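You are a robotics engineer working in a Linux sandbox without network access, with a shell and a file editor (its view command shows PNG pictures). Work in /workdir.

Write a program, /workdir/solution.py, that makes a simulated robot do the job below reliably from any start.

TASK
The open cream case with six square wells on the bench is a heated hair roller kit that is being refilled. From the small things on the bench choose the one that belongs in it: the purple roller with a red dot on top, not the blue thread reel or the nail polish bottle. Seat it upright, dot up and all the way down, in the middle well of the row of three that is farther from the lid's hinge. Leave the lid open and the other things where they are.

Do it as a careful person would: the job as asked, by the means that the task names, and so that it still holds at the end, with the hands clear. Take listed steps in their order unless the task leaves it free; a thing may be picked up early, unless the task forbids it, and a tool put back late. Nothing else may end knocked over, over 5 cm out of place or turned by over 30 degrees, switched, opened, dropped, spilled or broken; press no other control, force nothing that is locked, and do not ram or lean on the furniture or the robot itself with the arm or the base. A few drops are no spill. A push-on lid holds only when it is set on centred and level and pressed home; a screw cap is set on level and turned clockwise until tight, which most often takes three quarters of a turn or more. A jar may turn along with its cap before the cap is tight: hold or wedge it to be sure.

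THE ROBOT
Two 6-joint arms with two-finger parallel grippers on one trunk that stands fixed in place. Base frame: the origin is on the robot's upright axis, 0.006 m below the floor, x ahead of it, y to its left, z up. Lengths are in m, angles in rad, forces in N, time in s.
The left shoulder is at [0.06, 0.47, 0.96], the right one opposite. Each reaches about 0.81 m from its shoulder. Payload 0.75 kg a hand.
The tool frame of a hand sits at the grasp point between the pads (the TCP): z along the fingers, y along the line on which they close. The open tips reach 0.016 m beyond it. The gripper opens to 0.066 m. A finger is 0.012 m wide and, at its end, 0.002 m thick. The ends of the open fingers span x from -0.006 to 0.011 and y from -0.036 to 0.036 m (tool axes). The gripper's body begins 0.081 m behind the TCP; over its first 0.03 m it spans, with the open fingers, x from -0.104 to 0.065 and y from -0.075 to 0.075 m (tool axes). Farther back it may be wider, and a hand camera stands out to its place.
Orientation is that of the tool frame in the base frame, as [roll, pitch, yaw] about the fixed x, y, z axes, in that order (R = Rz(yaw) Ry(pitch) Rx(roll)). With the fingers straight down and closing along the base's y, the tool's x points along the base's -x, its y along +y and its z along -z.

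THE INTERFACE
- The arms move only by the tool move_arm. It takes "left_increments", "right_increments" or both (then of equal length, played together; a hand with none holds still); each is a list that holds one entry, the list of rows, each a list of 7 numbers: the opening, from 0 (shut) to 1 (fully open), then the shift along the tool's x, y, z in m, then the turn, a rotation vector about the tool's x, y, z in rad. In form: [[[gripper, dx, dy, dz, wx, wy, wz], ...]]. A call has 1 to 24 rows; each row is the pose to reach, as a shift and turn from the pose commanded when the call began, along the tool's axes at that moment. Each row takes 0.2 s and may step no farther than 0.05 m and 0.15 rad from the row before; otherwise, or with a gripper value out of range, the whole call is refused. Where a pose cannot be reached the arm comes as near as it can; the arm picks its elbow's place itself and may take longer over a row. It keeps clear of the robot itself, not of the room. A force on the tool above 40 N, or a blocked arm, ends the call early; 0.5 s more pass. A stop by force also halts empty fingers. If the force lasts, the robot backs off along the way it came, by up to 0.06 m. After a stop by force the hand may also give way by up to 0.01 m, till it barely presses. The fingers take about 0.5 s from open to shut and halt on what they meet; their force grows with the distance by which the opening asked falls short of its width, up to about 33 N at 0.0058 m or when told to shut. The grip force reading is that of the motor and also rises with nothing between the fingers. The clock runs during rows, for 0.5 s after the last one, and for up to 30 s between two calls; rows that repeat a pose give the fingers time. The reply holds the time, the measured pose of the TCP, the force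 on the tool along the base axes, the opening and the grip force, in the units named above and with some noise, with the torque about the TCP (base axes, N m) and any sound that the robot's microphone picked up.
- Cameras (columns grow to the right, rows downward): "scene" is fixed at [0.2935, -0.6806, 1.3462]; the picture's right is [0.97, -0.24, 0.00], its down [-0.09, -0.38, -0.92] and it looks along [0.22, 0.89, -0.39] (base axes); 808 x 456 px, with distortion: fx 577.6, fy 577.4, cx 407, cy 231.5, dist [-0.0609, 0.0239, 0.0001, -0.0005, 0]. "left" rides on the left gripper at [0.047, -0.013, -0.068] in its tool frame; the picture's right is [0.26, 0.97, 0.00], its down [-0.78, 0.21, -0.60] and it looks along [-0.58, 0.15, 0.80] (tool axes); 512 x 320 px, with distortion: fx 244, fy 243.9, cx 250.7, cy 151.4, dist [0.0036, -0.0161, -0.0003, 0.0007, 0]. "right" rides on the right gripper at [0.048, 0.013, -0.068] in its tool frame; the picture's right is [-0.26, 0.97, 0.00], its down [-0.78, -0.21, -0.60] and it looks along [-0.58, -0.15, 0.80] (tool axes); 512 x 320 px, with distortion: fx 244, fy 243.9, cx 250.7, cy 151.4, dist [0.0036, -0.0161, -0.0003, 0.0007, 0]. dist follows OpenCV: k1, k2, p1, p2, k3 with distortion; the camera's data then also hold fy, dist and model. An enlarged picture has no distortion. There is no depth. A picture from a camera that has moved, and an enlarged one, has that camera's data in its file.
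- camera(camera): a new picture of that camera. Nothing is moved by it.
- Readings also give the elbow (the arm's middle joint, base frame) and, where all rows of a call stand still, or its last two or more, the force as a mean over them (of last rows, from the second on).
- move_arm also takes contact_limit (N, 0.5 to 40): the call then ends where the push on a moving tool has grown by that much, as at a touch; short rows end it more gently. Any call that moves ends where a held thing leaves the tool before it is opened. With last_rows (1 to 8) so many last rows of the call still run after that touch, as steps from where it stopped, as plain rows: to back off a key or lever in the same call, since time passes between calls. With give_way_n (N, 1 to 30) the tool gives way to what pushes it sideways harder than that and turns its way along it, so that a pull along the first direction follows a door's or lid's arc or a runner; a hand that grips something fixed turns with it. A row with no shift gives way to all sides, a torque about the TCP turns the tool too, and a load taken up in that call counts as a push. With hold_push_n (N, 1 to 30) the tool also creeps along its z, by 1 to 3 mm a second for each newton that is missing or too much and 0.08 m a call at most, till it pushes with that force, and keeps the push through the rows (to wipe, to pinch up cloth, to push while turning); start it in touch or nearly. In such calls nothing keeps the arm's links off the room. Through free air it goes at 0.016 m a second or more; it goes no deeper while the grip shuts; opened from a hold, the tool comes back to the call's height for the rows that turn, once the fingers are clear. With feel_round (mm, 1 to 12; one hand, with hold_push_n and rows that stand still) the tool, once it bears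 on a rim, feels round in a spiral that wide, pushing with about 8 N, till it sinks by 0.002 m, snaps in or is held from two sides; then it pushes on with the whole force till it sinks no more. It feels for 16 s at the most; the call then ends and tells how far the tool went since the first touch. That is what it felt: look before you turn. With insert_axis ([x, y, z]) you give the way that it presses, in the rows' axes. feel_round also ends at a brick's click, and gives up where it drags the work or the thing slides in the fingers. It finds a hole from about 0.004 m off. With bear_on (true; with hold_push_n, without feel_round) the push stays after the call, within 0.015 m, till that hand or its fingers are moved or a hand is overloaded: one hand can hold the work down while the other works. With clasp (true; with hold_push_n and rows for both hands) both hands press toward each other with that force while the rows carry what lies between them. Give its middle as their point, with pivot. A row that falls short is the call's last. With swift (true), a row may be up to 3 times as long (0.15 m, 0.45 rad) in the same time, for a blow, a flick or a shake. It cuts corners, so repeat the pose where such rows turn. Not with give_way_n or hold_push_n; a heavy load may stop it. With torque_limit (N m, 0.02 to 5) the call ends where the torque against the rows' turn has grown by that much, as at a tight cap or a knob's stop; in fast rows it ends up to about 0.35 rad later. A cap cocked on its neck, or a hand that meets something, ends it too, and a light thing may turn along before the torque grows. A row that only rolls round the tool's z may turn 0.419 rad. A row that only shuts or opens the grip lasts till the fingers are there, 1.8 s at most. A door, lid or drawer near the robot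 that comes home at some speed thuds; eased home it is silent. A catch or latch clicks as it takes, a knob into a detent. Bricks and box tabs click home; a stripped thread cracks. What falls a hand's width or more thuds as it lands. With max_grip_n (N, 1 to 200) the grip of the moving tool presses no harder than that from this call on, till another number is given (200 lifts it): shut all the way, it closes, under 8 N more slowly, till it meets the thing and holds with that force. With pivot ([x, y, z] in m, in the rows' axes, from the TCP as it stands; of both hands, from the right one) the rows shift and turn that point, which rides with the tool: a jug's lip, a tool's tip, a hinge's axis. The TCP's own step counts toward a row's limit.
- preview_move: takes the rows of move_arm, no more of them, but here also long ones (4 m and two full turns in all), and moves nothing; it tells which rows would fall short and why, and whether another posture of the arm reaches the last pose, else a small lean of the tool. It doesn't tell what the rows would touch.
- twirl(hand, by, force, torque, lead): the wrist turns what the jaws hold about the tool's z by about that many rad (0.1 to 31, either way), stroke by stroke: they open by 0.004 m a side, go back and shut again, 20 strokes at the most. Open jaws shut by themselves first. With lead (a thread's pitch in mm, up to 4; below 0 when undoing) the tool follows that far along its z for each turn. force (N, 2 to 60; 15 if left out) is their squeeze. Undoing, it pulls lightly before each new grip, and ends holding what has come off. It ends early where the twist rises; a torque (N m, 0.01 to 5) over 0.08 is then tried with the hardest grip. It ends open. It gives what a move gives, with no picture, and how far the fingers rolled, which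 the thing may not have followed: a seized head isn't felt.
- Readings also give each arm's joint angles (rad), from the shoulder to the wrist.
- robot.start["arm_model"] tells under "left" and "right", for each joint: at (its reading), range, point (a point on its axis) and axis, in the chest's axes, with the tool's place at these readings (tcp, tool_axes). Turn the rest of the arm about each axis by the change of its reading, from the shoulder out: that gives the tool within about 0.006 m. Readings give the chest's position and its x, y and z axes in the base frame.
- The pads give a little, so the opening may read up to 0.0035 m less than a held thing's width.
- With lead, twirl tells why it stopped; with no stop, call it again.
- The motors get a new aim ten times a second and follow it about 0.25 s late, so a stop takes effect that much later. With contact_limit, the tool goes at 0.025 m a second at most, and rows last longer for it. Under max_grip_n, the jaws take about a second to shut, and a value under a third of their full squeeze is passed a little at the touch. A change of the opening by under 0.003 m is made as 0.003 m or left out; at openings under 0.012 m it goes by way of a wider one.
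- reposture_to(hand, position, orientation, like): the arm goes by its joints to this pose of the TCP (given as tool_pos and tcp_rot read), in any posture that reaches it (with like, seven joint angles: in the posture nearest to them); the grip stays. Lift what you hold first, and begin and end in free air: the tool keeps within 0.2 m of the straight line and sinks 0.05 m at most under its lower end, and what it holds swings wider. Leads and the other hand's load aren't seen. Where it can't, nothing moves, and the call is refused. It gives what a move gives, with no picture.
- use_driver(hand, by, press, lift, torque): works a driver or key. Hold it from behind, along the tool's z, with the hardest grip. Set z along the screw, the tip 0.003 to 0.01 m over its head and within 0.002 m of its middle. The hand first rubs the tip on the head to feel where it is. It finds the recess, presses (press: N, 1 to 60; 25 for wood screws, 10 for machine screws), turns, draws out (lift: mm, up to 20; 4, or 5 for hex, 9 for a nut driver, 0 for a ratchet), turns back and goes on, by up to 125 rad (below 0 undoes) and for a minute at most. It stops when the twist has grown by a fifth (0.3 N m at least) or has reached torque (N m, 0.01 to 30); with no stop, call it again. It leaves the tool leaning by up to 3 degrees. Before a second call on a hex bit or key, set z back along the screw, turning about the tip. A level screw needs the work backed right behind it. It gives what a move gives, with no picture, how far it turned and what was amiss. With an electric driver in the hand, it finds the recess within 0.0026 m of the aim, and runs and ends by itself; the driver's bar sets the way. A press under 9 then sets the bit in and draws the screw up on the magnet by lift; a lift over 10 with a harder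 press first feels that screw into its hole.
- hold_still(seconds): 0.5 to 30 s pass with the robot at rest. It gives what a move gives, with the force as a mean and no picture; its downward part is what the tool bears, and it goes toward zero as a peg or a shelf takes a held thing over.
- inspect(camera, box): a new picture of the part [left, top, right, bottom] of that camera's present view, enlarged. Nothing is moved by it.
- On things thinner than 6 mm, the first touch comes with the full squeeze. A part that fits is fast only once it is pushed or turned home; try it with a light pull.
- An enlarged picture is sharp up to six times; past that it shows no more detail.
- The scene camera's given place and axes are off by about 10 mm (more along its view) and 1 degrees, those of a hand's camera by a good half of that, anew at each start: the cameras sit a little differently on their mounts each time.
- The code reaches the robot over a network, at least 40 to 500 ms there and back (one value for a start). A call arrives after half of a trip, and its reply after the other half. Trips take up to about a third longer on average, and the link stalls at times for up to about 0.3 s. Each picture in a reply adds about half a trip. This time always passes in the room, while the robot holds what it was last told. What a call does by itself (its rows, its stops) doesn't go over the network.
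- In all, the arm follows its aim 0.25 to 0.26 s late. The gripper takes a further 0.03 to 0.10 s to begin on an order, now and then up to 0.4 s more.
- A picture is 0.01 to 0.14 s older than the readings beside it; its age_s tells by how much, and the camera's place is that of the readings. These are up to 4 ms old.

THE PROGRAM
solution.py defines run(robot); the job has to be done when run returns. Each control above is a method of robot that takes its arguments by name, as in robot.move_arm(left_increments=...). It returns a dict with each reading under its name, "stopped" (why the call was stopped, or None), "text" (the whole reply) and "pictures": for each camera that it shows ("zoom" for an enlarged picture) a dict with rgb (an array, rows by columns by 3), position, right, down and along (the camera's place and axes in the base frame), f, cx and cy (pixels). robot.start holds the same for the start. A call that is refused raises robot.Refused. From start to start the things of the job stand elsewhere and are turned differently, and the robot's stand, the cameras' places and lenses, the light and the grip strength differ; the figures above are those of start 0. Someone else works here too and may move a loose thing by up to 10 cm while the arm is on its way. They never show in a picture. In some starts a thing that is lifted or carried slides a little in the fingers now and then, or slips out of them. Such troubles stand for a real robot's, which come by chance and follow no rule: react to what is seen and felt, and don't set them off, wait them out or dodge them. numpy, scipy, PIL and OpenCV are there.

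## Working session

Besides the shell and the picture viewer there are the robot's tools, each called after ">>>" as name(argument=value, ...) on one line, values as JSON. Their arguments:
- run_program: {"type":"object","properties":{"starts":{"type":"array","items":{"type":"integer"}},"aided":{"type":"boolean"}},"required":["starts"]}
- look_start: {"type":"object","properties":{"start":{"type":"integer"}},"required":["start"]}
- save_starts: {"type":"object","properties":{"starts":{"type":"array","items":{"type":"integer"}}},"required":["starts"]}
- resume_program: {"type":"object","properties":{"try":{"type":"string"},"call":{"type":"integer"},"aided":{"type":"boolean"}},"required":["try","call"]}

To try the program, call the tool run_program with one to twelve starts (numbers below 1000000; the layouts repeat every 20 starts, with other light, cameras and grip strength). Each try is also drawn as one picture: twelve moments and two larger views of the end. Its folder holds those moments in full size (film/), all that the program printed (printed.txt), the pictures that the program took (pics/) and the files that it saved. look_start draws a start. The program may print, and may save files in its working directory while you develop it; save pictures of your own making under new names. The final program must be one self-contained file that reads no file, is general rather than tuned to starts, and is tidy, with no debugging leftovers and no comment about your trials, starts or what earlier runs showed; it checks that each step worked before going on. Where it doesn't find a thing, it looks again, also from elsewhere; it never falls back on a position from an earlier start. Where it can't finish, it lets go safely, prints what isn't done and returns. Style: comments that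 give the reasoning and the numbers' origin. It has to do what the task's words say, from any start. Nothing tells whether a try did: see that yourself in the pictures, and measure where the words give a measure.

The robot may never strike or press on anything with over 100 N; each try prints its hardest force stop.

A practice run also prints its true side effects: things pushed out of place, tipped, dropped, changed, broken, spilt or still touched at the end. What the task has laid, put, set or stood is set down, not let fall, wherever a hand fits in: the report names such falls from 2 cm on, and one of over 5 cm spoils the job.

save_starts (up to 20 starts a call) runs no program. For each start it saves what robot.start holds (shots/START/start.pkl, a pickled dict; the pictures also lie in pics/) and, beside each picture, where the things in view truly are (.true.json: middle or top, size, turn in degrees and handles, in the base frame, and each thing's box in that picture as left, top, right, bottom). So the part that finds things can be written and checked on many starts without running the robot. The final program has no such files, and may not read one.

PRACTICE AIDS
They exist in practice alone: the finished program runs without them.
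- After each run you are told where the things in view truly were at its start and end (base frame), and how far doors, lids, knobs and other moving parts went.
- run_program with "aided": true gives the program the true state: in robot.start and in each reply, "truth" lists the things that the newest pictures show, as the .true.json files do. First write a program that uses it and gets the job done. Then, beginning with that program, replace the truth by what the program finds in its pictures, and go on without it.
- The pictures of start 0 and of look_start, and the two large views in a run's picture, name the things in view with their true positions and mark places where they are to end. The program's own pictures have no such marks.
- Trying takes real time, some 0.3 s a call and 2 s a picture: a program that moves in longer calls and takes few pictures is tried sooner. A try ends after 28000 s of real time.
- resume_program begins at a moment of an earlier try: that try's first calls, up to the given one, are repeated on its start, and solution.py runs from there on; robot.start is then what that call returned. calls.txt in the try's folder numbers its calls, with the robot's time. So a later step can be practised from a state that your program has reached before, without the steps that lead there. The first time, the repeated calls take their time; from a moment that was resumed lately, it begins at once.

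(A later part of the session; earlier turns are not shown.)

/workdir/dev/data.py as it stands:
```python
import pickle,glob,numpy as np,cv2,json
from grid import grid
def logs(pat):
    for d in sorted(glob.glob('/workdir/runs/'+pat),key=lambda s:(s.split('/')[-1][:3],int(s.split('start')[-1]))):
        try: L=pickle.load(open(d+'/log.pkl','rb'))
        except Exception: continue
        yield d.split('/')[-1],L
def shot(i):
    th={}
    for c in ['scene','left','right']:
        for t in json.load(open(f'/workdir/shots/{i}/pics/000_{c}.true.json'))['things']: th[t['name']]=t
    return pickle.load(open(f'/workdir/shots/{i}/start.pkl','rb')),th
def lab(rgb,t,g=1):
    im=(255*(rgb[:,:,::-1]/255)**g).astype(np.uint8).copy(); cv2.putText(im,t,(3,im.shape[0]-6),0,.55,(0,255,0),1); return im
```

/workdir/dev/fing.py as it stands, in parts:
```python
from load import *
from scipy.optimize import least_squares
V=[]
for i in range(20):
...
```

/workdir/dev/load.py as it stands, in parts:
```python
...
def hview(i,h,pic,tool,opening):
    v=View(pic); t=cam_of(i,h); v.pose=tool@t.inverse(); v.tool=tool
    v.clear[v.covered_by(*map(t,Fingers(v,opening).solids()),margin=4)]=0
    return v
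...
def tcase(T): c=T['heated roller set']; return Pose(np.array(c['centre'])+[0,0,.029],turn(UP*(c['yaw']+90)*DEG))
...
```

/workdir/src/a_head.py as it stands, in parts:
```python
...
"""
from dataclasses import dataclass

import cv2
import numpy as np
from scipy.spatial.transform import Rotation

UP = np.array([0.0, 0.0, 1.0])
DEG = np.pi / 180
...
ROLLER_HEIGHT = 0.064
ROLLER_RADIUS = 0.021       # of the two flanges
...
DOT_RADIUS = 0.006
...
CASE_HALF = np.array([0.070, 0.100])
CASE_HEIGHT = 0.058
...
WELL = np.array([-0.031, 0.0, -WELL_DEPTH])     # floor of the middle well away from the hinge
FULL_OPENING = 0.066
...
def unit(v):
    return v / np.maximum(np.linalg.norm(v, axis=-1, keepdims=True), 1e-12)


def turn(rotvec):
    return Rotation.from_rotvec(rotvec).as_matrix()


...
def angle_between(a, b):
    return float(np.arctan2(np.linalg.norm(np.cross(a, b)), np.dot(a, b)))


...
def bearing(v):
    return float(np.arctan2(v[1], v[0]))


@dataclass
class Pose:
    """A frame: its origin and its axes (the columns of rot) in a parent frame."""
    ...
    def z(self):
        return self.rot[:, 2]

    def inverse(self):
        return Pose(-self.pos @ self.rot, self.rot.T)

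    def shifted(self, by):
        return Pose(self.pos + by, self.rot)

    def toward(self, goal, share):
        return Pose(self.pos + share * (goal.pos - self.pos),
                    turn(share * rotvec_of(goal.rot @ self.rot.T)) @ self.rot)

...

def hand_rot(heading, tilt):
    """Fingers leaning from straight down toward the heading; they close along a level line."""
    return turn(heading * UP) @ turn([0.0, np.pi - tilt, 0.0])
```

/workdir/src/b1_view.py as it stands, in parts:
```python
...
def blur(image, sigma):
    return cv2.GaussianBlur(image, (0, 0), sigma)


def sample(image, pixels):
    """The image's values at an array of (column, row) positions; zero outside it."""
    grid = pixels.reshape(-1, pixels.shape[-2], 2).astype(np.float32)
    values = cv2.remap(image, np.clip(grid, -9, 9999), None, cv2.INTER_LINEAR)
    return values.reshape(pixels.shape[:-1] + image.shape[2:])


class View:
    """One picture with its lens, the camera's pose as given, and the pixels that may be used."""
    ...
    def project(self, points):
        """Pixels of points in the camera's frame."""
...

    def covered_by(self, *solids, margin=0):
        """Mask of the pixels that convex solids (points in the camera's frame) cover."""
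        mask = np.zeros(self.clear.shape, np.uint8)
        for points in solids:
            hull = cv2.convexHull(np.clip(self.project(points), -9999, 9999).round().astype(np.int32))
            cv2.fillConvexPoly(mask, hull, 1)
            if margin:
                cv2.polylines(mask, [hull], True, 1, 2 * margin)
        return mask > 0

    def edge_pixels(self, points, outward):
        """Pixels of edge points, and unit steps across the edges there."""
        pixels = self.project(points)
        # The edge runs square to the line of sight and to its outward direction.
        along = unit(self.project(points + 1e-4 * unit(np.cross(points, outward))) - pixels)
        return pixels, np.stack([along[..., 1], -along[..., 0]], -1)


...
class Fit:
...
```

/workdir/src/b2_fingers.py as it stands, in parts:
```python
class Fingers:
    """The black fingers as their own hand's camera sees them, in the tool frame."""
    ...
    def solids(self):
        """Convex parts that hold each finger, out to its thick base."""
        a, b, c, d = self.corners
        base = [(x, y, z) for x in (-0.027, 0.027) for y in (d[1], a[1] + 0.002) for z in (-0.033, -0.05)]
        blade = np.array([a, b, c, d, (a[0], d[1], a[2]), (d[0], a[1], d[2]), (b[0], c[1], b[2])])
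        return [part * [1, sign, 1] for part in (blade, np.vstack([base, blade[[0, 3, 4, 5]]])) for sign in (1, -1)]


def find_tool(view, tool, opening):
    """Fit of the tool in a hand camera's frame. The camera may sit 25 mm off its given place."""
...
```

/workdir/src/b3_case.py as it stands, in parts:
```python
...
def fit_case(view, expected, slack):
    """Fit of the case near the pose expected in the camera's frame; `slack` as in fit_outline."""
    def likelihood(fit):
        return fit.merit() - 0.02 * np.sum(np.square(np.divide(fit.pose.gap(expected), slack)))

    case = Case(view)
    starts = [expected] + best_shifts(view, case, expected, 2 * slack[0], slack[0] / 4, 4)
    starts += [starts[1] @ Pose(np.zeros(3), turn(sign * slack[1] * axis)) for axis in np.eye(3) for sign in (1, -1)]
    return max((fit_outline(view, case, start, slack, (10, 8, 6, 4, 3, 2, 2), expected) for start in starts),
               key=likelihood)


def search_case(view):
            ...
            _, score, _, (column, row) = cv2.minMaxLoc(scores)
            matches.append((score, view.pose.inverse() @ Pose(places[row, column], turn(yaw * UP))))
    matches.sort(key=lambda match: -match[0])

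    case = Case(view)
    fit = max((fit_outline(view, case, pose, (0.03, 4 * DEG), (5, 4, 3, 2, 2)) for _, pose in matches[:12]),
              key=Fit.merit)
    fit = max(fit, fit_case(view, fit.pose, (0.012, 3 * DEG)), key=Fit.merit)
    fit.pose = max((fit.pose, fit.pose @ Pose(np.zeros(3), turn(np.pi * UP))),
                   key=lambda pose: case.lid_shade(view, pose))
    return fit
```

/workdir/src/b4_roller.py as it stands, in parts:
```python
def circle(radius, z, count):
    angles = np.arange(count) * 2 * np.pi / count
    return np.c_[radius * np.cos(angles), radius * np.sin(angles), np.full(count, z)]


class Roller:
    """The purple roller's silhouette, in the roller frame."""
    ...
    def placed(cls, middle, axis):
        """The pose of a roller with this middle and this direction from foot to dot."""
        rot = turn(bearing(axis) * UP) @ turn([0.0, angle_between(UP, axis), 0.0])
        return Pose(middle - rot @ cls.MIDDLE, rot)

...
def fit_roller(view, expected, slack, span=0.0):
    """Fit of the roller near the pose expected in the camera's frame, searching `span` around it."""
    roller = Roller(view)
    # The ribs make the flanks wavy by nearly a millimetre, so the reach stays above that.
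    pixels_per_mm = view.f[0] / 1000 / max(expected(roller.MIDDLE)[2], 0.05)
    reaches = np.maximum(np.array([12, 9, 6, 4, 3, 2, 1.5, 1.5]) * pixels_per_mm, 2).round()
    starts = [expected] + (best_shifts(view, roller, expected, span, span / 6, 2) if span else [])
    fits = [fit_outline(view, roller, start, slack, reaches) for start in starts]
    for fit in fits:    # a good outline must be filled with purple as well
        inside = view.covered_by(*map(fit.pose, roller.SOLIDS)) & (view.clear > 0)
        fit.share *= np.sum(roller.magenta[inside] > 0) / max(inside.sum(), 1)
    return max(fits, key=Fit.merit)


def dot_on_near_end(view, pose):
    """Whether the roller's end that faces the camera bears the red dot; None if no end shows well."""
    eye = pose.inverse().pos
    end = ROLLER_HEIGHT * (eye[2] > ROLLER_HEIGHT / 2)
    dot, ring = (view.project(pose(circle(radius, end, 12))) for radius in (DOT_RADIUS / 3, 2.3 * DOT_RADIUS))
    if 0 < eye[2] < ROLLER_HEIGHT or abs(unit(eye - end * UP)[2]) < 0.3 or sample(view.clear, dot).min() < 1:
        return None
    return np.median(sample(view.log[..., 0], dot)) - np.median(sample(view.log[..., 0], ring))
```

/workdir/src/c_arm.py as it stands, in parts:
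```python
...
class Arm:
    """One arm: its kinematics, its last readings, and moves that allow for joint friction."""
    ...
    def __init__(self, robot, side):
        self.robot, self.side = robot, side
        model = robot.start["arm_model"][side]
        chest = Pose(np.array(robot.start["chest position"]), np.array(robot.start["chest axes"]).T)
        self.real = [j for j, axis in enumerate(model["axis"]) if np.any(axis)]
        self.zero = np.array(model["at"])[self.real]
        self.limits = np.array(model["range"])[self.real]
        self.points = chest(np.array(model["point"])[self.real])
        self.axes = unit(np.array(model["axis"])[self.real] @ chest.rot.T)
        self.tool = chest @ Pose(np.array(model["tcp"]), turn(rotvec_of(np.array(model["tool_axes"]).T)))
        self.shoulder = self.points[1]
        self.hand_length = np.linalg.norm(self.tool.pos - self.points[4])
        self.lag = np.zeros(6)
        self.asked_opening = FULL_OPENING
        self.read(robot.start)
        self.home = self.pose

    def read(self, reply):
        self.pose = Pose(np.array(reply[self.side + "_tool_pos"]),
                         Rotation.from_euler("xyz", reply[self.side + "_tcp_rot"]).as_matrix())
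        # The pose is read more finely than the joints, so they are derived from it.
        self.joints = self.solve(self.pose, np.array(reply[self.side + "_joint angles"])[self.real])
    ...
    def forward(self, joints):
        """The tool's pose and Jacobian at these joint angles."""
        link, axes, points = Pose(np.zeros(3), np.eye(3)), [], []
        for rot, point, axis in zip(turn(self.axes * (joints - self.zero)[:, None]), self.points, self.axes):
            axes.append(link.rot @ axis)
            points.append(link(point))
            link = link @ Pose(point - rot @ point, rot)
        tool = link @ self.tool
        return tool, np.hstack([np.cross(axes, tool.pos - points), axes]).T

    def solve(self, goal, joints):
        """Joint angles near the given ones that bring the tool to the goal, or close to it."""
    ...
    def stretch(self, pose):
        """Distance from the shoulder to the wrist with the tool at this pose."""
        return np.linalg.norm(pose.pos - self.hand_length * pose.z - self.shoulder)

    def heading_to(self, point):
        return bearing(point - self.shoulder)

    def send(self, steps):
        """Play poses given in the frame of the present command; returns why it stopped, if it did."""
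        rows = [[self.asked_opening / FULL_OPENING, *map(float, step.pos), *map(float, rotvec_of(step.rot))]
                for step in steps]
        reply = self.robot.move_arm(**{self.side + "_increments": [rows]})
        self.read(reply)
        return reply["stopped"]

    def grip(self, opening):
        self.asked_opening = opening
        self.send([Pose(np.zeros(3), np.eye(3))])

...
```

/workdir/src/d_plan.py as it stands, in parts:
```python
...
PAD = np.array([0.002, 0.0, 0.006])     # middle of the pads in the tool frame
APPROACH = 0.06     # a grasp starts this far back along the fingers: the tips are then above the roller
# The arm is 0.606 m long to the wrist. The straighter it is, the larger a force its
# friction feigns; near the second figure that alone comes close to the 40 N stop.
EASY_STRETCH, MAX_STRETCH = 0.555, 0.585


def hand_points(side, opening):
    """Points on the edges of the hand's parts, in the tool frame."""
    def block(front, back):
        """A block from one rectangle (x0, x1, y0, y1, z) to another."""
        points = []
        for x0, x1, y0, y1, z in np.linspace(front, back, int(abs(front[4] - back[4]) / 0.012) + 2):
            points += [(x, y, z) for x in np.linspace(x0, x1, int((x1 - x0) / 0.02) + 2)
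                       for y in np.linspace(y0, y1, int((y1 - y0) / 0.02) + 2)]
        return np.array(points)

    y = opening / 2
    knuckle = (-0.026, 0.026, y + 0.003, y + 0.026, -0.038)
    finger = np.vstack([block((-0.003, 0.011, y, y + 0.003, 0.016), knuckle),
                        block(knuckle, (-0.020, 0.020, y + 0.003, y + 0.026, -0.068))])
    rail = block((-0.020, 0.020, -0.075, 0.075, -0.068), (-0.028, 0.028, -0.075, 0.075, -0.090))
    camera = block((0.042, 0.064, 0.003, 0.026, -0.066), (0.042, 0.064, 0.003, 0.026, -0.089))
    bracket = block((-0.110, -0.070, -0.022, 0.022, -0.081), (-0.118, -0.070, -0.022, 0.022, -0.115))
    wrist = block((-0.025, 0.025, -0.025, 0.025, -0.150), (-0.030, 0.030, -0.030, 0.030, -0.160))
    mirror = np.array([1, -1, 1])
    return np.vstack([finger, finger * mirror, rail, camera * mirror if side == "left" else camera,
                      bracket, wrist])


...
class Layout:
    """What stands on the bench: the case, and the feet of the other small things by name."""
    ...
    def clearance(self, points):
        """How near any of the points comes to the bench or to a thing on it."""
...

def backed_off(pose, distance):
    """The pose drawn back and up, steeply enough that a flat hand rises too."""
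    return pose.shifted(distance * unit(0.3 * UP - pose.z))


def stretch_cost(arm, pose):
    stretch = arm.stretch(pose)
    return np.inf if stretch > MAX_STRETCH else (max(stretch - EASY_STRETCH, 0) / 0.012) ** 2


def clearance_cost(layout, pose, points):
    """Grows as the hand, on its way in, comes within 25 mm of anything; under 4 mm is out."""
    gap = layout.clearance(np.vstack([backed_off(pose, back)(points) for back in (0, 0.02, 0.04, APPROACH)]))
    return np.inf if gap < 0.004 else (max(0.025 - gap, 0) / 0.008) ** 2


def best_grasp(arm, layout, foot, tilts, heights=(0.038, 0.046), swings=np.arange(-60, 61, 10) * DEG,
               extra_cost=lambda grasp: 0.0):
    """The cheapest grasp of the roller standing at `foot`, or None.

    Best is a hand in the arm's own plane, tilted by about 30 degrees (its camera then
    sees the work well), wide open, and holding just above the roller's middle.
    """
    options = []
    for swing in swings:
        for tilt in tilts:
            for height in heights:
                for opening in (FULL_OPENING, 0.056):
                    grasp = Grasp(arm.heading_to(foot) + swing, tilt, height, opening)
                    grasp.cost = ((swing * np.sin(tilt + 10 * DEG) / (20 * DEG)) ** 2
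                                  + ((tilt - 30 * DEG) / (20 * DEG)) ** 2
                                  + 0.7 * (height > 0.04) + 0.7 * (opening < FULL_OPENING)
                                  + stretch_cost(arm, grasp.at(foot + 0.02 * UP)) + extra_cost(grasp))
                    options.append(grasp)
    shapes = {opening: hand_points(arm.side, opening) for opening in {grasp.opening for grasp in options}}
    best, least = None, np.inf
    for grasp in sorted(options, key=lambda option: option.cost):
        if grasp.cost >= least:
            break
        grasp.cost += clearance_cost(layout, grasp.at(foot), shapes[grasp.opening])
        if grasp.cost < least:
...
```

```bash
cd /workdir && python - <<'E'
p='/workdir/src/b4_roller.py'; s=open(p).read()
s=s[:s.index("def dot_on_near_end")]+'''def dot_contrast(view, pose):
    """How well the picture bears out the roller's sense: 1 yes, -1 reversed, 0 if no end shows well."""
    eye = pose.inverse().pos
    top = eye[2] > ROLLER_HEIGHT / 2
    dot, ring = (view.project(pose(circle(radius, top * ROLLER_HEIGHT, 12)))
                 for radius in (DOT_RADIUS / 3, 2.3 * DOT_RADIUS))
    if abs(unit(eye - Roller.MIDDLE)[2]) < 0.45 or sample(view.clear, dot).min() < 0.99:
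        return 0
    red_dot, red_ring = (np.median(sample(view.log[..., 0], pixels)) for pixels in (dot, ring))
    return 1 if (red_dot > red_ring + 0.2) == top else -1     # the dot has nearly twice the face's red


def search_roller(view, middle):
    """Fit of a roller, standing or lying, whose middle is roughly known; None if there is none."""
    axes = [UP, *circle(1, 0, 12)[:6]]
    fits = [fit_roller(view, view.pose.inverse() @ Roller.placed(middle, axis), (0.05, 20 * DEG), 0.03)
            for axis in axes]
    fit = max(fits, key=Fit.merit)
    return fit if fit.share > 0.55 and fit.seen > 0.7 else None


def spot_things(view, case):
    """The small things in a picture, by colour and size: name -> (place on the bench, wholly in view)."""
    red, green, blue = np.moveaxis(blur(view.log, 1), -1, 0)
    red, blue = red - green, blue - green
    # Wood, cream and the fingers all have red + blue below zero, whatever the light.
    tints = {"roller": (blue > 0.05) & (red > 0.2) & (red < 0.65),
             "reel": (blue > 0.1) & (blue > red + 0.1),
             "bottle": (blue > -0.05) & (red > 0.65)}
    coloured = ((red + blue > 0.25) | tints["reel"]) & (view.clear > 0)
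    count, labels, stats, centres = cv2.connectedComponentsWithStats(coloured.astype(np.uint8))
    fringe = cv2.erode(view.clear, np.ones((7, 7))) == 0
    bench = case.pos[2] - CASE_HEIGHT
    sightings = []
    for k in np.flatnonzero(stats[:, cv2.CC_STAT_AREA] >= 12)[1:]:
        ray = view.ray(centres[k])
        way = view.pose.rot @ ray
        distance = (bench + 0.022 - view.pose.pos[2]) / min(way[2], -1e-3)
        patch = labels == k
        pixel_area = (1000 * distance / view.f[0]) ** 2 * ray[2] ** 3
        total = pixel_area * patch.sum()
        area = {name: pixel_area * tint[patch].sum() for name, tint in tints.items()}
        # In square millimetres the roller shows 1400 to 3000, the reel's thread and the polish under 800.
        if area["reel"] > max(35, 0.2 * total):
            name = "reel"
        else:
            name = "roller" if area["roller"] > min(250, 0.5 * total) else "bottle"
        # What shows of a thing lies before or behind its axis.
        place = view.pose.pos + distance * way - 0.022 * UP + {
            "roller": -0.011, "reel": 0.015, "bottle": 0.007}[name] * unit(way * [1, 1, 0])
        if (area[name] > 35 and (total < 1000 or name == "roller")
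                and np.linalg.norm(place - case.pos) < 0.55):
            sightings.append((area[name], name, place, not fringe[patch].any()))
    return {name: (place, whole) for _, name, place, whole in sorted(sightings, key=lambda seen: seen[0])}


'''
open(p,'w').write(s)

p='/workdir/src/c_arm.py'; s=open(p).read()
s=s.replace("""        self.shoulder = self.points[1]
""","""        self.shoulder = self.points[1]
        # What the pictures show the readings to be off by: true pose = shift @ reading @ twist.
        self.shift = self.twist = STILL
""")
s=s.replace("""        self.home = self.pose

    def read(self, reply):
        self.pose = Pose(np.array(reply[self.side + "_tool_pos"]),
                         Rotation.from_euler("xyz", reply[self.side + "_tcp_rot"]).as_matrix())
""","""        self.mount = Fit(STILL, 0.0, 0.0)   # the tool in its camera's frame
        self.view_of(robot.start["pictures"][side])

    def view_of(self, picture):
        \"\"\"A picture of the hand's camera, placed by way of the fingers in it and with them masked.\"\"\"
        view = View(picture)
        if self.mount.share < 0.9 and self.opening > FULL_OPENING - 0.002:
            given = view.pose.inverse() @ self.reading
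            self.mount = max(self.mount, find_tool(view, given, self.opening), key=Fit.merit)
        view.pose = self.pose @ self.mount.pose.inverse()
        view.hide(self.mount.pose, Fingers(view, self.opening).solids())
        return view

    def look(self):
        return self.view_of(self.robot.camera(camera=self.side)["pictures"][self.side])

    def calibrate(self, pose):
        \"\"\"Correct the readings and the kinematics from now on, given where the tool truly is.\"\"\"
        self.points = self.points + pose.pos - self.pose.pos
        self.tool = Pose(self.tool.pos + pose.pos - self.pose.pos, self.tool.rot @ self.pose.rot.T @ pose.rot)
        self.shift = STILL.shifted(pose.pos - self.reading.pos)
        self.twist = Pose(np.zeros(3), self.reading.rot.T @ pose.rot)
        self.pose = pose

    def read(self, reply):
        self.reading = Pose(np.array(reply[self.side + "_tool_pos"]),
                            Rotation.from_euler("xyz", reply[self.side + "_tcp_rot"]).as_matrix())
        self.pose = self.shift @ self.reading @ self.twist
""")
s=s.replace("return np.linalg.norm(pose.pos - self.hand_length * pose.z - self.shoulder)","""reading = self.shift.inverse() @ pose @ self.twist.inverse()
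        return np.linalg.norm(reading.pos - self.hand_length * reading.z - self.shoulder)""")
s=s.replace("""                for step in steps]
""","""                for step in (self.twist @ step @ self.twist.inverse() for step in steps)]
""").replace("self.send([Pose(np.zeros(3), np.eye(3))])","self.send([STILL])").replace("link, axes, points = Pose(np.zeros(3), np.eye(3)), [], []","link, axes, points = STILL, [], []")
open(p,'w').write(s)

p='/workdir/src/a_head.py'; s=open(p).read()
s=s.replace("def hand_rot(","STILL = Pose(np.zeros(3), np.eye(3))\n\n\ndef hand_rot(").replace("from scipy.spatial","from scipy.optimize import least_squares\nfrom scipy.spatial")
s=s.replace("""    def toward(self""","""    def turned(self, rotvec):
        \"\"\"Turned about its own axes.\"\"\"
        return Pose(self.pos, self.rot @ turn(rotvec))

    def toward(self""")
open(p,'w').write(s)
p='/workdir/src/b3_case.py'; s=open(p).read()
s=s.replace("starts[1] @ Pose(np.zeros(3), turn(sign * slack[1] * axis))","starts[1].turned(sign * slack[1] * axis)").replace("fit.pose @ Pose(np.zeros(3), turn(np.pi * UP))","fit.pose.turned(np.pi * UP)")
open(p,'w').write(s)
p='/workdir/src/b1_view.py'; s=open(p).read()
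old=s[s.index("    def covered_by"):s.index("    def edge_pixels")]
new='''    def covered_by(self, pose, solids):
        """Mask of the pixels that a thing's convex parts cover."""
        mask = np.zeros(self.clear.shape, np.uint8)
        for points in solids:
            pixels = np.clip(self.project(pose(points)), -9999, 9999).round().astype(np.int32)
            cv2.fillConvexPoly(mask, cv2.convexHull(pixels), 1)
        return mask

    def hide(self, pose, solids):
        """Leave a thing, with a margin for blur, out of what is looked for from now on."""
        margin = cv2.getStructuringElement(cv2.MORPH_ELLIPSE, (9, 9))
        self.clear = self.clear * (1 - cv2.dilate(self.covered_by(pose, solids), margin))

'''
open(p,'w').write(s.replace(old,new))
p='/workdir/src/b4_roller.py'; s=open(p).read()
s=s.replace("view.covered_by(*map(fit.pose, roller.SOLIDS)) & (view.clear > 0)","view.covered_by(fit.pose, roller.SOLIDS) * view.clear > 0").replace("count, labels","_, labels"); open(p,'w').write(s)
p='/workdir/dev/load.py'; s=open(p).read()
s=s.replace("v.clear[v.covered_by(*map(t,Fingers(v,opening).solids()),margin=4)]=0","v.hide(t,Fingers(v,opening).solids())"); open(p,'w').write(s)
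E
cat dev/plantest.py; sed -n 1,12p runs/005_start2/calls.txt | cut -c1-200
```

```text
import json,pickle,time,types,sys
exec(''.join(open(f'src/{n}.py').read() for n in('a_head','c_arm','d_plan')))
for i in range(20):
    th={}
    for c in ['scene','left','right']:
        for t in json.load(open(f'shots/{i}/pics/000_{c}.true.json'))['things']: th[t['name']]=t
    r=types.SimpleNamespace(start=pickle.load(open(f'shots/{i}/start.pkl','rb')))
    L,R=Arm(r,'left'),Arm(r,'right'); c=th['heated roller set']
    lay=Layout(Pose(np.array(c['centre'])+[0,0,.029],turn(UP*(c['yaw']+90)*DEG)),{'reel':np.array(th['thread reel']['centre']),'bottle':np.array(th['nail polish bottle']['centre'])})
    foot=np.array(th['hair roller']['centre'])-[0,0,.032]; t=time.time()
    f=lambda g,a,p:None if g is None else 'sw %d tilt %d h %.3f o %.3f cost %.1f'%(round((g.heading-a.heading_to(p))/DEG),round(g.tilt/DEG),g.height,g.opening,g.cost)
    d=seating_grasp(L,lay,foot); g=best_grasp(R,lay,foot,np.arange(10,71,5)*DEG,extra_cost=lambda g:(max(40*DEG-g.tilt,0)/(10*DEG))**2); (s,p),c=relay_spot(R,L,lay,foot,g)
    print(i,'direct',f(d,L,foot),'| fetch',f(g,R,foot),'| spot',lay.case.inverse()(s)[:2].round(3),f(p,R,s),'|',f(seating_grasp(L,lay,s),L,s),'%.1fs'%(time.time()-t))
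1 0.1 s inspect
2 0.2 s inspect
3 2.6 s move_arm
4 2.7 s camera
5 5.1 s move_arm
6 7.7 s move_arm
7 7.8 s camera
8 10.3 s move_arm
9 10.4 s camera
10 12.4 s move_arm
11 12.5 s camera
12 14.0 s move_arm
```

```bash
cd /workdir && python - <<'E'
p='/workdir/src/d_plan.py'; s=open(p).read()
s=s[:s.index("@dataclass\nclass Grasp")]+'''def backed_off(pose, distance):
    """The pose drawn back and up, steeply enough that a flat hand rises too."""
    return pose.shifted(distance * unit(0.3 * UP - pose.z))


def upright(foot):
    return STILL.shifted(foot)


def stands(roller):
    return angle_between(roller.z, UP) < 10 * DEG


def easy_pose(arm, toward, reach, height):
    """The hand pointing down, in its arm's plane, `reach` from the shoulder toward a point."""
    heading = arm.heading_to(toward)
    place = arm.shoulder[:2] + reach * np.array([np.cos(heading), np.sin(heading)])
    return Pose(np.r_[place, height], hand_rot(heading, 12 * DEG))


def viewing_pose(arm, layout, target, distance, swing):
    """A pose at least `distance` short of the target that shows it just beyond the fingertips.

    The hand stays above the small things and below whatever hangs over the bench.
    """
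    points = hand_points(arm.side, FULL_OPENING)
    sight = arm.mount.pose.inverse().z
    for back in np.arange(distance, 0.5, 0.03):
        for tilt in np.arange(5, 36, 5) * DEG:
            rot = hand_rot(arm.heading_to(target) + swing, tilt)
            pose = Pose(target - back * rot @ sight, rot)
            if (arm.stretch(pose) < EASY_STRETCH and 0.12 < pose.pos[2] - layout.bench < 0.215
                    and layout.clearance(pose(points)) > 0.04):
                return pose
    return None


@dataclass
class Grasp:
    """A hand's pose round the roller, and what it costs. Costs are squares of how far from ideal it is."""
    pose: Pose
    opening: float  # of the fingers on their way in and out
    cost: float


def grasps(roller, heading, tilt, height, cost=0.0):
    """Wide and narrow grasps `height` above the roller's foot; heading and tilt count in its frame."""
    rot = hand_rot(heading, tilt)
    pose = roller @ Pose(height * UP - rot @ PAD, rot)
    return [Grasp(pose, FULL_OPENING, cost), Grasp(pose, 0.056, cost + 0.7)]


def posture_cost(arm, pose):
    """Best is a hand that points down and outward, unrolled, in the plane of a bent arm."""
    heading = arm.heading_to(pose.pos)
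    outward, sideways = np.array([[np.cos(heading), np.sin(heading), 0], [-np.sin(heading), np.cos(heading), 0]])
    if pose.z[2] > -0.2 or pose.z @ outward < -0.4:
        return np.inf
    stretch = arm.stretch(pose.shifted(0.025 * UP))
    if stretch > MAX_STRETCH:
        return np.inf
    return ((pose.z @ sideways / 0.3) ** 2 + 1.5 * (1 - pose.rot[:, 1] @ sideways)
            + (max(stretch - EASY_STRETCH, 0) / 0.012) ** 2)


def clearance_cost(arm, layout, grasp):
    """Grows as the hand, on its way in, comes within 25 mm of anything; under 4 mm is out."""
    points = hand_points(arm.side, grasp.opening)
    gap = layout.clearance(np.vstack([backed_off(grasp.pose, back)(points) for back in (0, 0.02, 0.04, 0.07, CLEAR)]))
    return np.inf if gap < 0.004 else (max(0.025 - gap, 0) / 0.007) ** 2


def best_grasp(arm, layout, options):
    """The cheapest of these grasps for this arm; its cost is infinite if none will do."""
    for grasp in options:
        grasp.cost += posture_cost(arm, grasp.pose)
    best = Grasp(STILL, FULL_OPENING, np.inf)
    for grasp in sorted(options, key=lambda option: option.cost):
        if grasp.cost >= best.cost:
            break
        grasp.cost += clearance_cost(arm, layout, grasp)
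        if grasp.cost < best.cost and arm.can_roll_to(grasp.pose):
            best = grasp
    return best


# Tilted by about 30 degrees, the hand's camera sees the well past the roller. Much less
# brings the hand to the open lid, much more hides the case.
SEATING_TILTS = range(25, 51, 5)
GRIP_HEIGHTS = {0.038: 0.0, 0.046: 0.7, 0.054: 4.0}     # and their costs: higher leaves less room to slide


def tilt_cost(tilt):
    return ((abs(tilt) - 30 * DEG) / (20 * DEG)) ** 2


def overflight_cost(layout, *places):
    """Grows as a roller carried along these places passes over things that it could drop on."""
    track = np.vstack([np.linspace(a, b, 20) for a, b in zip(places, places[1:])])
    track[:, 2] = layout.bench + 0.035
    return (0.035 - max(layout.clearance(track), 0)) / 0.008


def free_spots(seater, layout, middle):
    """Free places on the bench, each with the cost of going on from there to the well.

    The bench top is convex, so any place between things that stand on it is on it too.
    """
    corners = layout.case([(sx * CASE_HALF[0], sy * CASE_HALF[1], 0) for sx in (-1, 1) for sy in (-1, 1)])
    known = np.vstack([corners, middle, *layout.others.values()])[:, :2]
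    hull = cv2.convexHull(known.astype(np.float32))
    spots = []
    for x, y in product(*(np.arange(min(values), max(values), 0.018) for values in known.T)):
        spot = np.array([x, y, layout.bench])
        room = layout.clearance(np.array([spot + 0.05 * UP])) - ROLLER_RADIUS
        if cv2.pointPolygonTest(hull, (x, y), True) > -0.01 and room > 0.02:
            options = [grasp for swing, tilt in product((-25, 0, 25), SEATING_TILTS) for grasp in grasps(
                upright(spot), seater.heading_to(spot) + swing * DEG, tilt * DEG, 0.038, tilt_cost(tilt * DEG))]
            onward = min(best_grasp(seater, layout, options).cost, 25)
            spots.append((spot, onward + overflight_cost(layout, middle, spot) + np.linalg.norm(spot - middle) / 0.1))
    return spots


@dataclass
class Transfer:
    """One trip of the roller in one hand: into the well, or else to a better place on the bench."""
    arm: Arm
    take: Grasp
    put: Grasp
    seats: bool

    @property
    def cost(self):
        return self.take.cost + self.put.cost


def bench_grasps(arm, spots, tilt, height, leans):
    """Ways to put down a roller held like this, leaning by any of these angles."""
    options = []
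    for (spot, cost), lean, swing in product(spots, leans, np.arange(-180, 180, 20) * DEG):
        if np.sin(tilt - lean) * np.cos(swing) < -0.4:
            continue
        rot = turn((arm.heading_to(spot) + swing) * UP) @ turn([0.0, lean, 0.0])
        middle = spot + (ROLLER_HEIGHT / 2 * np.cos(lean) + ROLLER_RADIUS * abs(np.sin(lean))) * UP
        if abs(lean) > 45 * DEG:    # laid with its foot away from the shoulder, it is easiest to stand up next
            cost += 60 + 25 * np.sign(lean) * np.cos(swing)
        options += grasps(Pose(middle - rot @ Roller.MIDDLE, rot), 0.0, tilt, height, cost + 3 + 3 * (lean != 0))
    return options


def plan_transfer(arm, seater, layout, roller, spots):
    """This arm's cheapest next step with the roller, or None.

    A roller that does not stand is stood up. It tips only beyond 33 degrees, so it may be
    let go leaning by 15. If even that is out of reach, it is laid down the other way round.
    """
    takes = []
    for degrees in range(10, 76, 5) if stands(roller) else range(-140, 141, 10):
        for height, cost in GRIP_HEIGHTS.items():
            options = [grasp for heading in np.arange(0, 360, 10) * DEG
                       for grasp in grasps(roller, heading, degrees * DEG, height, cost + tilt_cost(degrees * DEG))]
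            takes.append((best_grasp(arm, layout, options), degrees, height))

    well = layout.case(WELL)
    best, least = None, np.inf
    for take, degrees, height in sorted(takes, key=lambda entry: entry[0].cost):
        tilt = degrees * DEG
        ways = []
        if arm is seater and degrees in SEATING_TILTS:
            ways.append((True, grasps(upright(well), arm.heading_to(well), tilt, height)))
        leans = np.sign(tilt) * np.array([0] if stands(roller) else [0, 15, 90]) * DEG
        promising = [(spot, cost) for spot, cost in spots if take.cost + cost + 3 < least]
        ways.append((False, bench_grasps(arm, promising, tilt, height, leans)))
        for seats, options in ways:
            put = best_grasp(arm, layout, [grasp for grasp in options if take.cost + grasp.cost < least])
            if take.cost + put.cost < least:
                best, least = Transfer(arm, take, put, seats), take.cost + put.cost
    return best


def carry_route(layout, points, start, end, least_lift):
    """Waypoints from above `start` to above `end` for the hand and its load (`points`).

    Going round things is preferred to going over them: a roller that slips out close
    to the bare bench stays on its foot.
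    """
    sideways = unit(np.cross(UP, end.pos - start.pos))
    routes = []
    for lift, detour, share in product((0, 0.02, 0.04, 0.065), np.arange(-0.09, 0.1, 0.015), (0.25, 0.5, 0.75)):
        level = max(start.pos[2], end.pos[2]) + least_lift + lift
        first, last = (pose.shifted((level - pose.pos[2]) * UP) for pose in (start, end))
        route = [first, first.toward(last, share).shifted(detour * sideways), last]
        cost = lift / 0.02 + (detour / 0.06) ** 2 + abs(share - 0.5)
        routes.append((cost + overflight_cost(layout, *(pose(PAD) for pose in route)), route))
    best, least = None, np.inf
    for cost, route in sorted(routes, key=lambda entry: entry[0]):
        if cost >= least:
            break
        gap = layout.clearance(np.vstack([a.toward(b, t)(points) for a, b in zip(route, route[1:])
                                          for t in np.linspace(0, 1, int(a.gap(b)[0] / 0.01) + 2)]))
        cost += (max(0.015 - gap, 0) / 0.002) ** 2      # on the move the arm strays by up to 13 mm
        if cost < least:
            best, least = route, cost
    return best


'''
s=s.replace("def hand_points","@lru_cache\ndef hand_points").replace("MAX_STRETCH = 0.555, 0.585","MAX_STRETCH = 0.555, 0.595")
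s=s.replace("# The arm is 0.606","CLEAR = 0.11        # and this far back they are above all small things\n# The arm is 0.606")
open(p,'w').write(s)
p='/workdir/src/a_head.py'; s=open(p).read()
s=s.replace("import dataclass\n","import dataclass\nfrom functools import lru_cache\nfrom itertools import product\n")
s=s.replace("    return Rotation.from_rotvec(rotvec).as_matrix()\n","    return cv2.Rodrigues(np.asarray(rotvec, float))[0]\n")
open(p,'w').write(s)
p='/workdir/src/c_arm.py'; s=open(p).read()
s=s.replace("""        for rot, point, axis in zip(turn(self.axes * (joints - self.zero)[:, None]), self.points, self.axes):
""","""        for angle, point, axis in zip(joints - self.zero, self.points, self.axes):
            rot = turn(angle * axis)
""")
s=s.replace("""    def heading_to""",'''    def can_roll_to(self, pose):
        """Whether the joints stay in range as the hand turns from pointing down to this pose."""
        start = Pose(pose.pos - self.hand_length * (pose.z + UP), hand_rot(self.heading_to(pose.pos), 0.0))
        if start.gap(pose)[1] < 100 * DEG:
            return True
        joints = self.zero
        for share in np.linspace(0, 1, 7):
            rot = start.toward(pose, share).rot
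            joints = self.solve(Pose(pose.pos + self.hand_length * (rot[:, 2] - pose.z), rot), joints)
        return bool(np.all((joints > self.limits[:, 0] + 0.15) & (joints < self.limits[:, 1] - 0.15)))

    def heading_to''')
s=s.replace("""    def grip(self""",'''    def holds(self):
        """Shut on the roller, the opening reads 39 to 42 mm."""
        return self.asked_opening == 0 and 0.033 < self.opening < 0.047

    def grip(self''')
open(p,'w').write(s)
E
cat > dev/plantest.py <<'E'
from load import *
import types
def setup(i):
    s,th=shot(i); r=types.SimpleNamespace(start=s); L,R=Arm(r,'left'),Arm(r,'right')
    lay=Layout(tcase(th),{'reel':np.array(th['thread reel']['centre']),'bottle':np.array(th['nail polish bottle']['centre'])})
    return L,R,lay,np.array(th['hair roller']['centre'])-[0,0,.032]
def fg(g,a,lay): return 'sw%d t%d h%d o%d s%d c%.1f'%(round(((bearing(g.pose.rot[:,1])-np.pi/2-a.heading_to(g.pose.pos))/DEG+180)%360-180),round(angle_between(-UP,g.pose.z)/DEG),round(1000*(g.pose(PAD)[2]-lay.bench)),g.opening*1000,a.stretch(g.pose)*1000,g.cost)
def ft(p,lay): return 'None' if p is None else '%s %s [%s] -> %s [%s]'%(p.arm.side[0],'SEAT' if p.seats else '',fg(p.take,p.arm,lay),(lay.case.inverse()(p.put.pose(PAD))[:2]*1000).astype(int),fg(p.put,p.arm,lay))
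if __name__=='__main__':
  for i in range(20):
    L,R,lay,foot=setup(i); t=time.time(); sp=free_spots(L,lay,foot); t1=time.time()
    P=[plan_transfer(a,L,lay,upright(foot),sp) for a in(L,R)]; p=min(filter(None,P),key=lambda p:p.cost); t2=time.time()
    rt=carry_route(lay,np.vstack([hand_points(p.arm.side,.042),p.take.pose.inverse()(foot+np.vstack(Roller.SOLIDS))]),p.take.pose,p.put.pose,.031 if p.seats else .02)
    print(i,ft(p,lay),[q and round(float(q.cost),1) for q in P],'lift %d'%((rt[0].pos-p.take.pose.pos)[2]*1000),'%.1f %.1f %.1fs'%(t1-t,t2-t1,time.time()-t2))
E
cd dev && python plantest.py
```

```text
0 r  [sw-4 t40 h46 o66 s472 c2.2] -> [-135  -42] [sw0 t40 h46 o56 s548 c7.3] [None, 9.5] lift 60 0.2 0.7 0.2s
1 r  [sw-24 t20 h38 o66 s503 c0.6] -> [-141 -167] [sw20 t20 h38 o66 s504 c5.7] [11.8, 6.3] lift 20 0.5 1.1 0.0s
2 r  [sw-1 t35 h38 o66 s537 c0.1] -> [ -53 -207] [sw0 t35 h38 o66 s448 c7.4] [None, 7.5] lift 20 0.7 0.4 0.0s
3 l SEAT [sw25 t40 h46 o56 s544 c7.9] -> [-31   0] [sw0 t40 h90 o66 s492 c0.8] [8.7, 13.6] lift 75 0.4 1.3 0.0s
4 r  [sw-3 t30 h46 o66 s547 c0.7] -> [-123 -167] [sw20 t30 h46 o66 s496 c10.1] [None, 10.8] lift 20 0.3 0.5 0.0s
5 r  [sw3 t55 h38 o66 s562 c2.3] -> [-133  -23] [sw0 t55 h38 o66 s522 c11.9] [None, 14.2] lift 60 0.4 0.6 0.2s
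6 l SEAT [sw-21 t25 h46 o66 s529 c1.1] -> [-31   0] [sw0 t25 h90 o66 s508 c0.7] [1.8, 9.8] lift 75 0.5 1.2 0.0s
7 r  [sw15 t20 h38 o66 s536 c0.5] -> [-141 -166] [sw20 t20 h38 o66 s500 c5.4] [6.1, 5.9] lift 20 0.5 1.2 0.0s
8 r  [sw-4 t30 h46 o66 s549 c0.7] -> [-128 -156] [sw40 t30 h46 o66 s523 c8.1] [36.1, 8.8] lift 20 0.5 0.9 0.0s
9 r  [sw-1 t30 h46 o66 s555 c1.1] -> [-141 -165] [sw20 t30 h46 o66 s482 c6.7] [16.5, 7.8] lift 20 0.4 0.8 0.0s
10 r  [sw-4 t40 h46 o66 s551 c1.0] -> [-125 -167] [sw0 t40 h46 o66 s409 c10.5] [None, 11.5] lift 20 0.5 0.6 0.0s
11 r  [sw6 t55 h46 o66 s563 c3.4] -> [-138  -40] [sw0 t55 h46 o66 s450 c13.9] [None, 17.3] lift 60 0.4 1.0 0.2s
12 l SEAT [sw5 t50 h46 o66 s562 c2.9] -> [-31   0] [sw0 t50 h90 o66 s399 c0.8] [3.7, 4.9] lift 75 0.8 0.6 0.0s
13 r  [sw-2 t25 h38 o66 s539 c0.1] -> [-148 -162] [sw20 t25 h38 o66 s460 c7.5] [None, 7.5] lift 20 0.2 0.4 0.0s
14 r  [sw4 t20 h38 o66 s530 c0.3] -> [-143 -165] [sw20 t20 h38 o66 s477 c5.3] [11.7, 5.6] lift 20 0.5 1.2 0.0s
15 r  [sw-2 t65 h46 o66 s559 c4.5] -> [-145 -165] [sw20 t65 h46 o66 s385 c13.6] [None, 18.1] lift 40 0.3 0.7 0.3s
16 r  [sw-14 t20 h38 o66 s513 c0.6] -> [-144 -166] [sw20 t20 h38 o66 s508 c4.9] [6.3, 5.5] lift 20 0.6 1.2 0.0s
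17 r  [sw8 t25 h38 o66 s539 c0.2] -> [-148 -164] [sw20 t25 h38 o66 s478 c5.7] [18.2, 5.9] lift 20 0.4 0.9 0.0s
18 r  [sw4 t15 h38 o66 s549 c0.6] -> [-146 -165] [sw20 t15 h38 o66 s507 c4.7] [8.7, 5.3] lift 20 0.4 1.2 0.0s
19 r  [sw-18 t15 h38 o66 s471 c0.7] -> [ -90 -186] [sw0 t15 h38 o66 s497 c7.9] [23.4, 8.6] lift 20 0.5 0.9 0.0s
```

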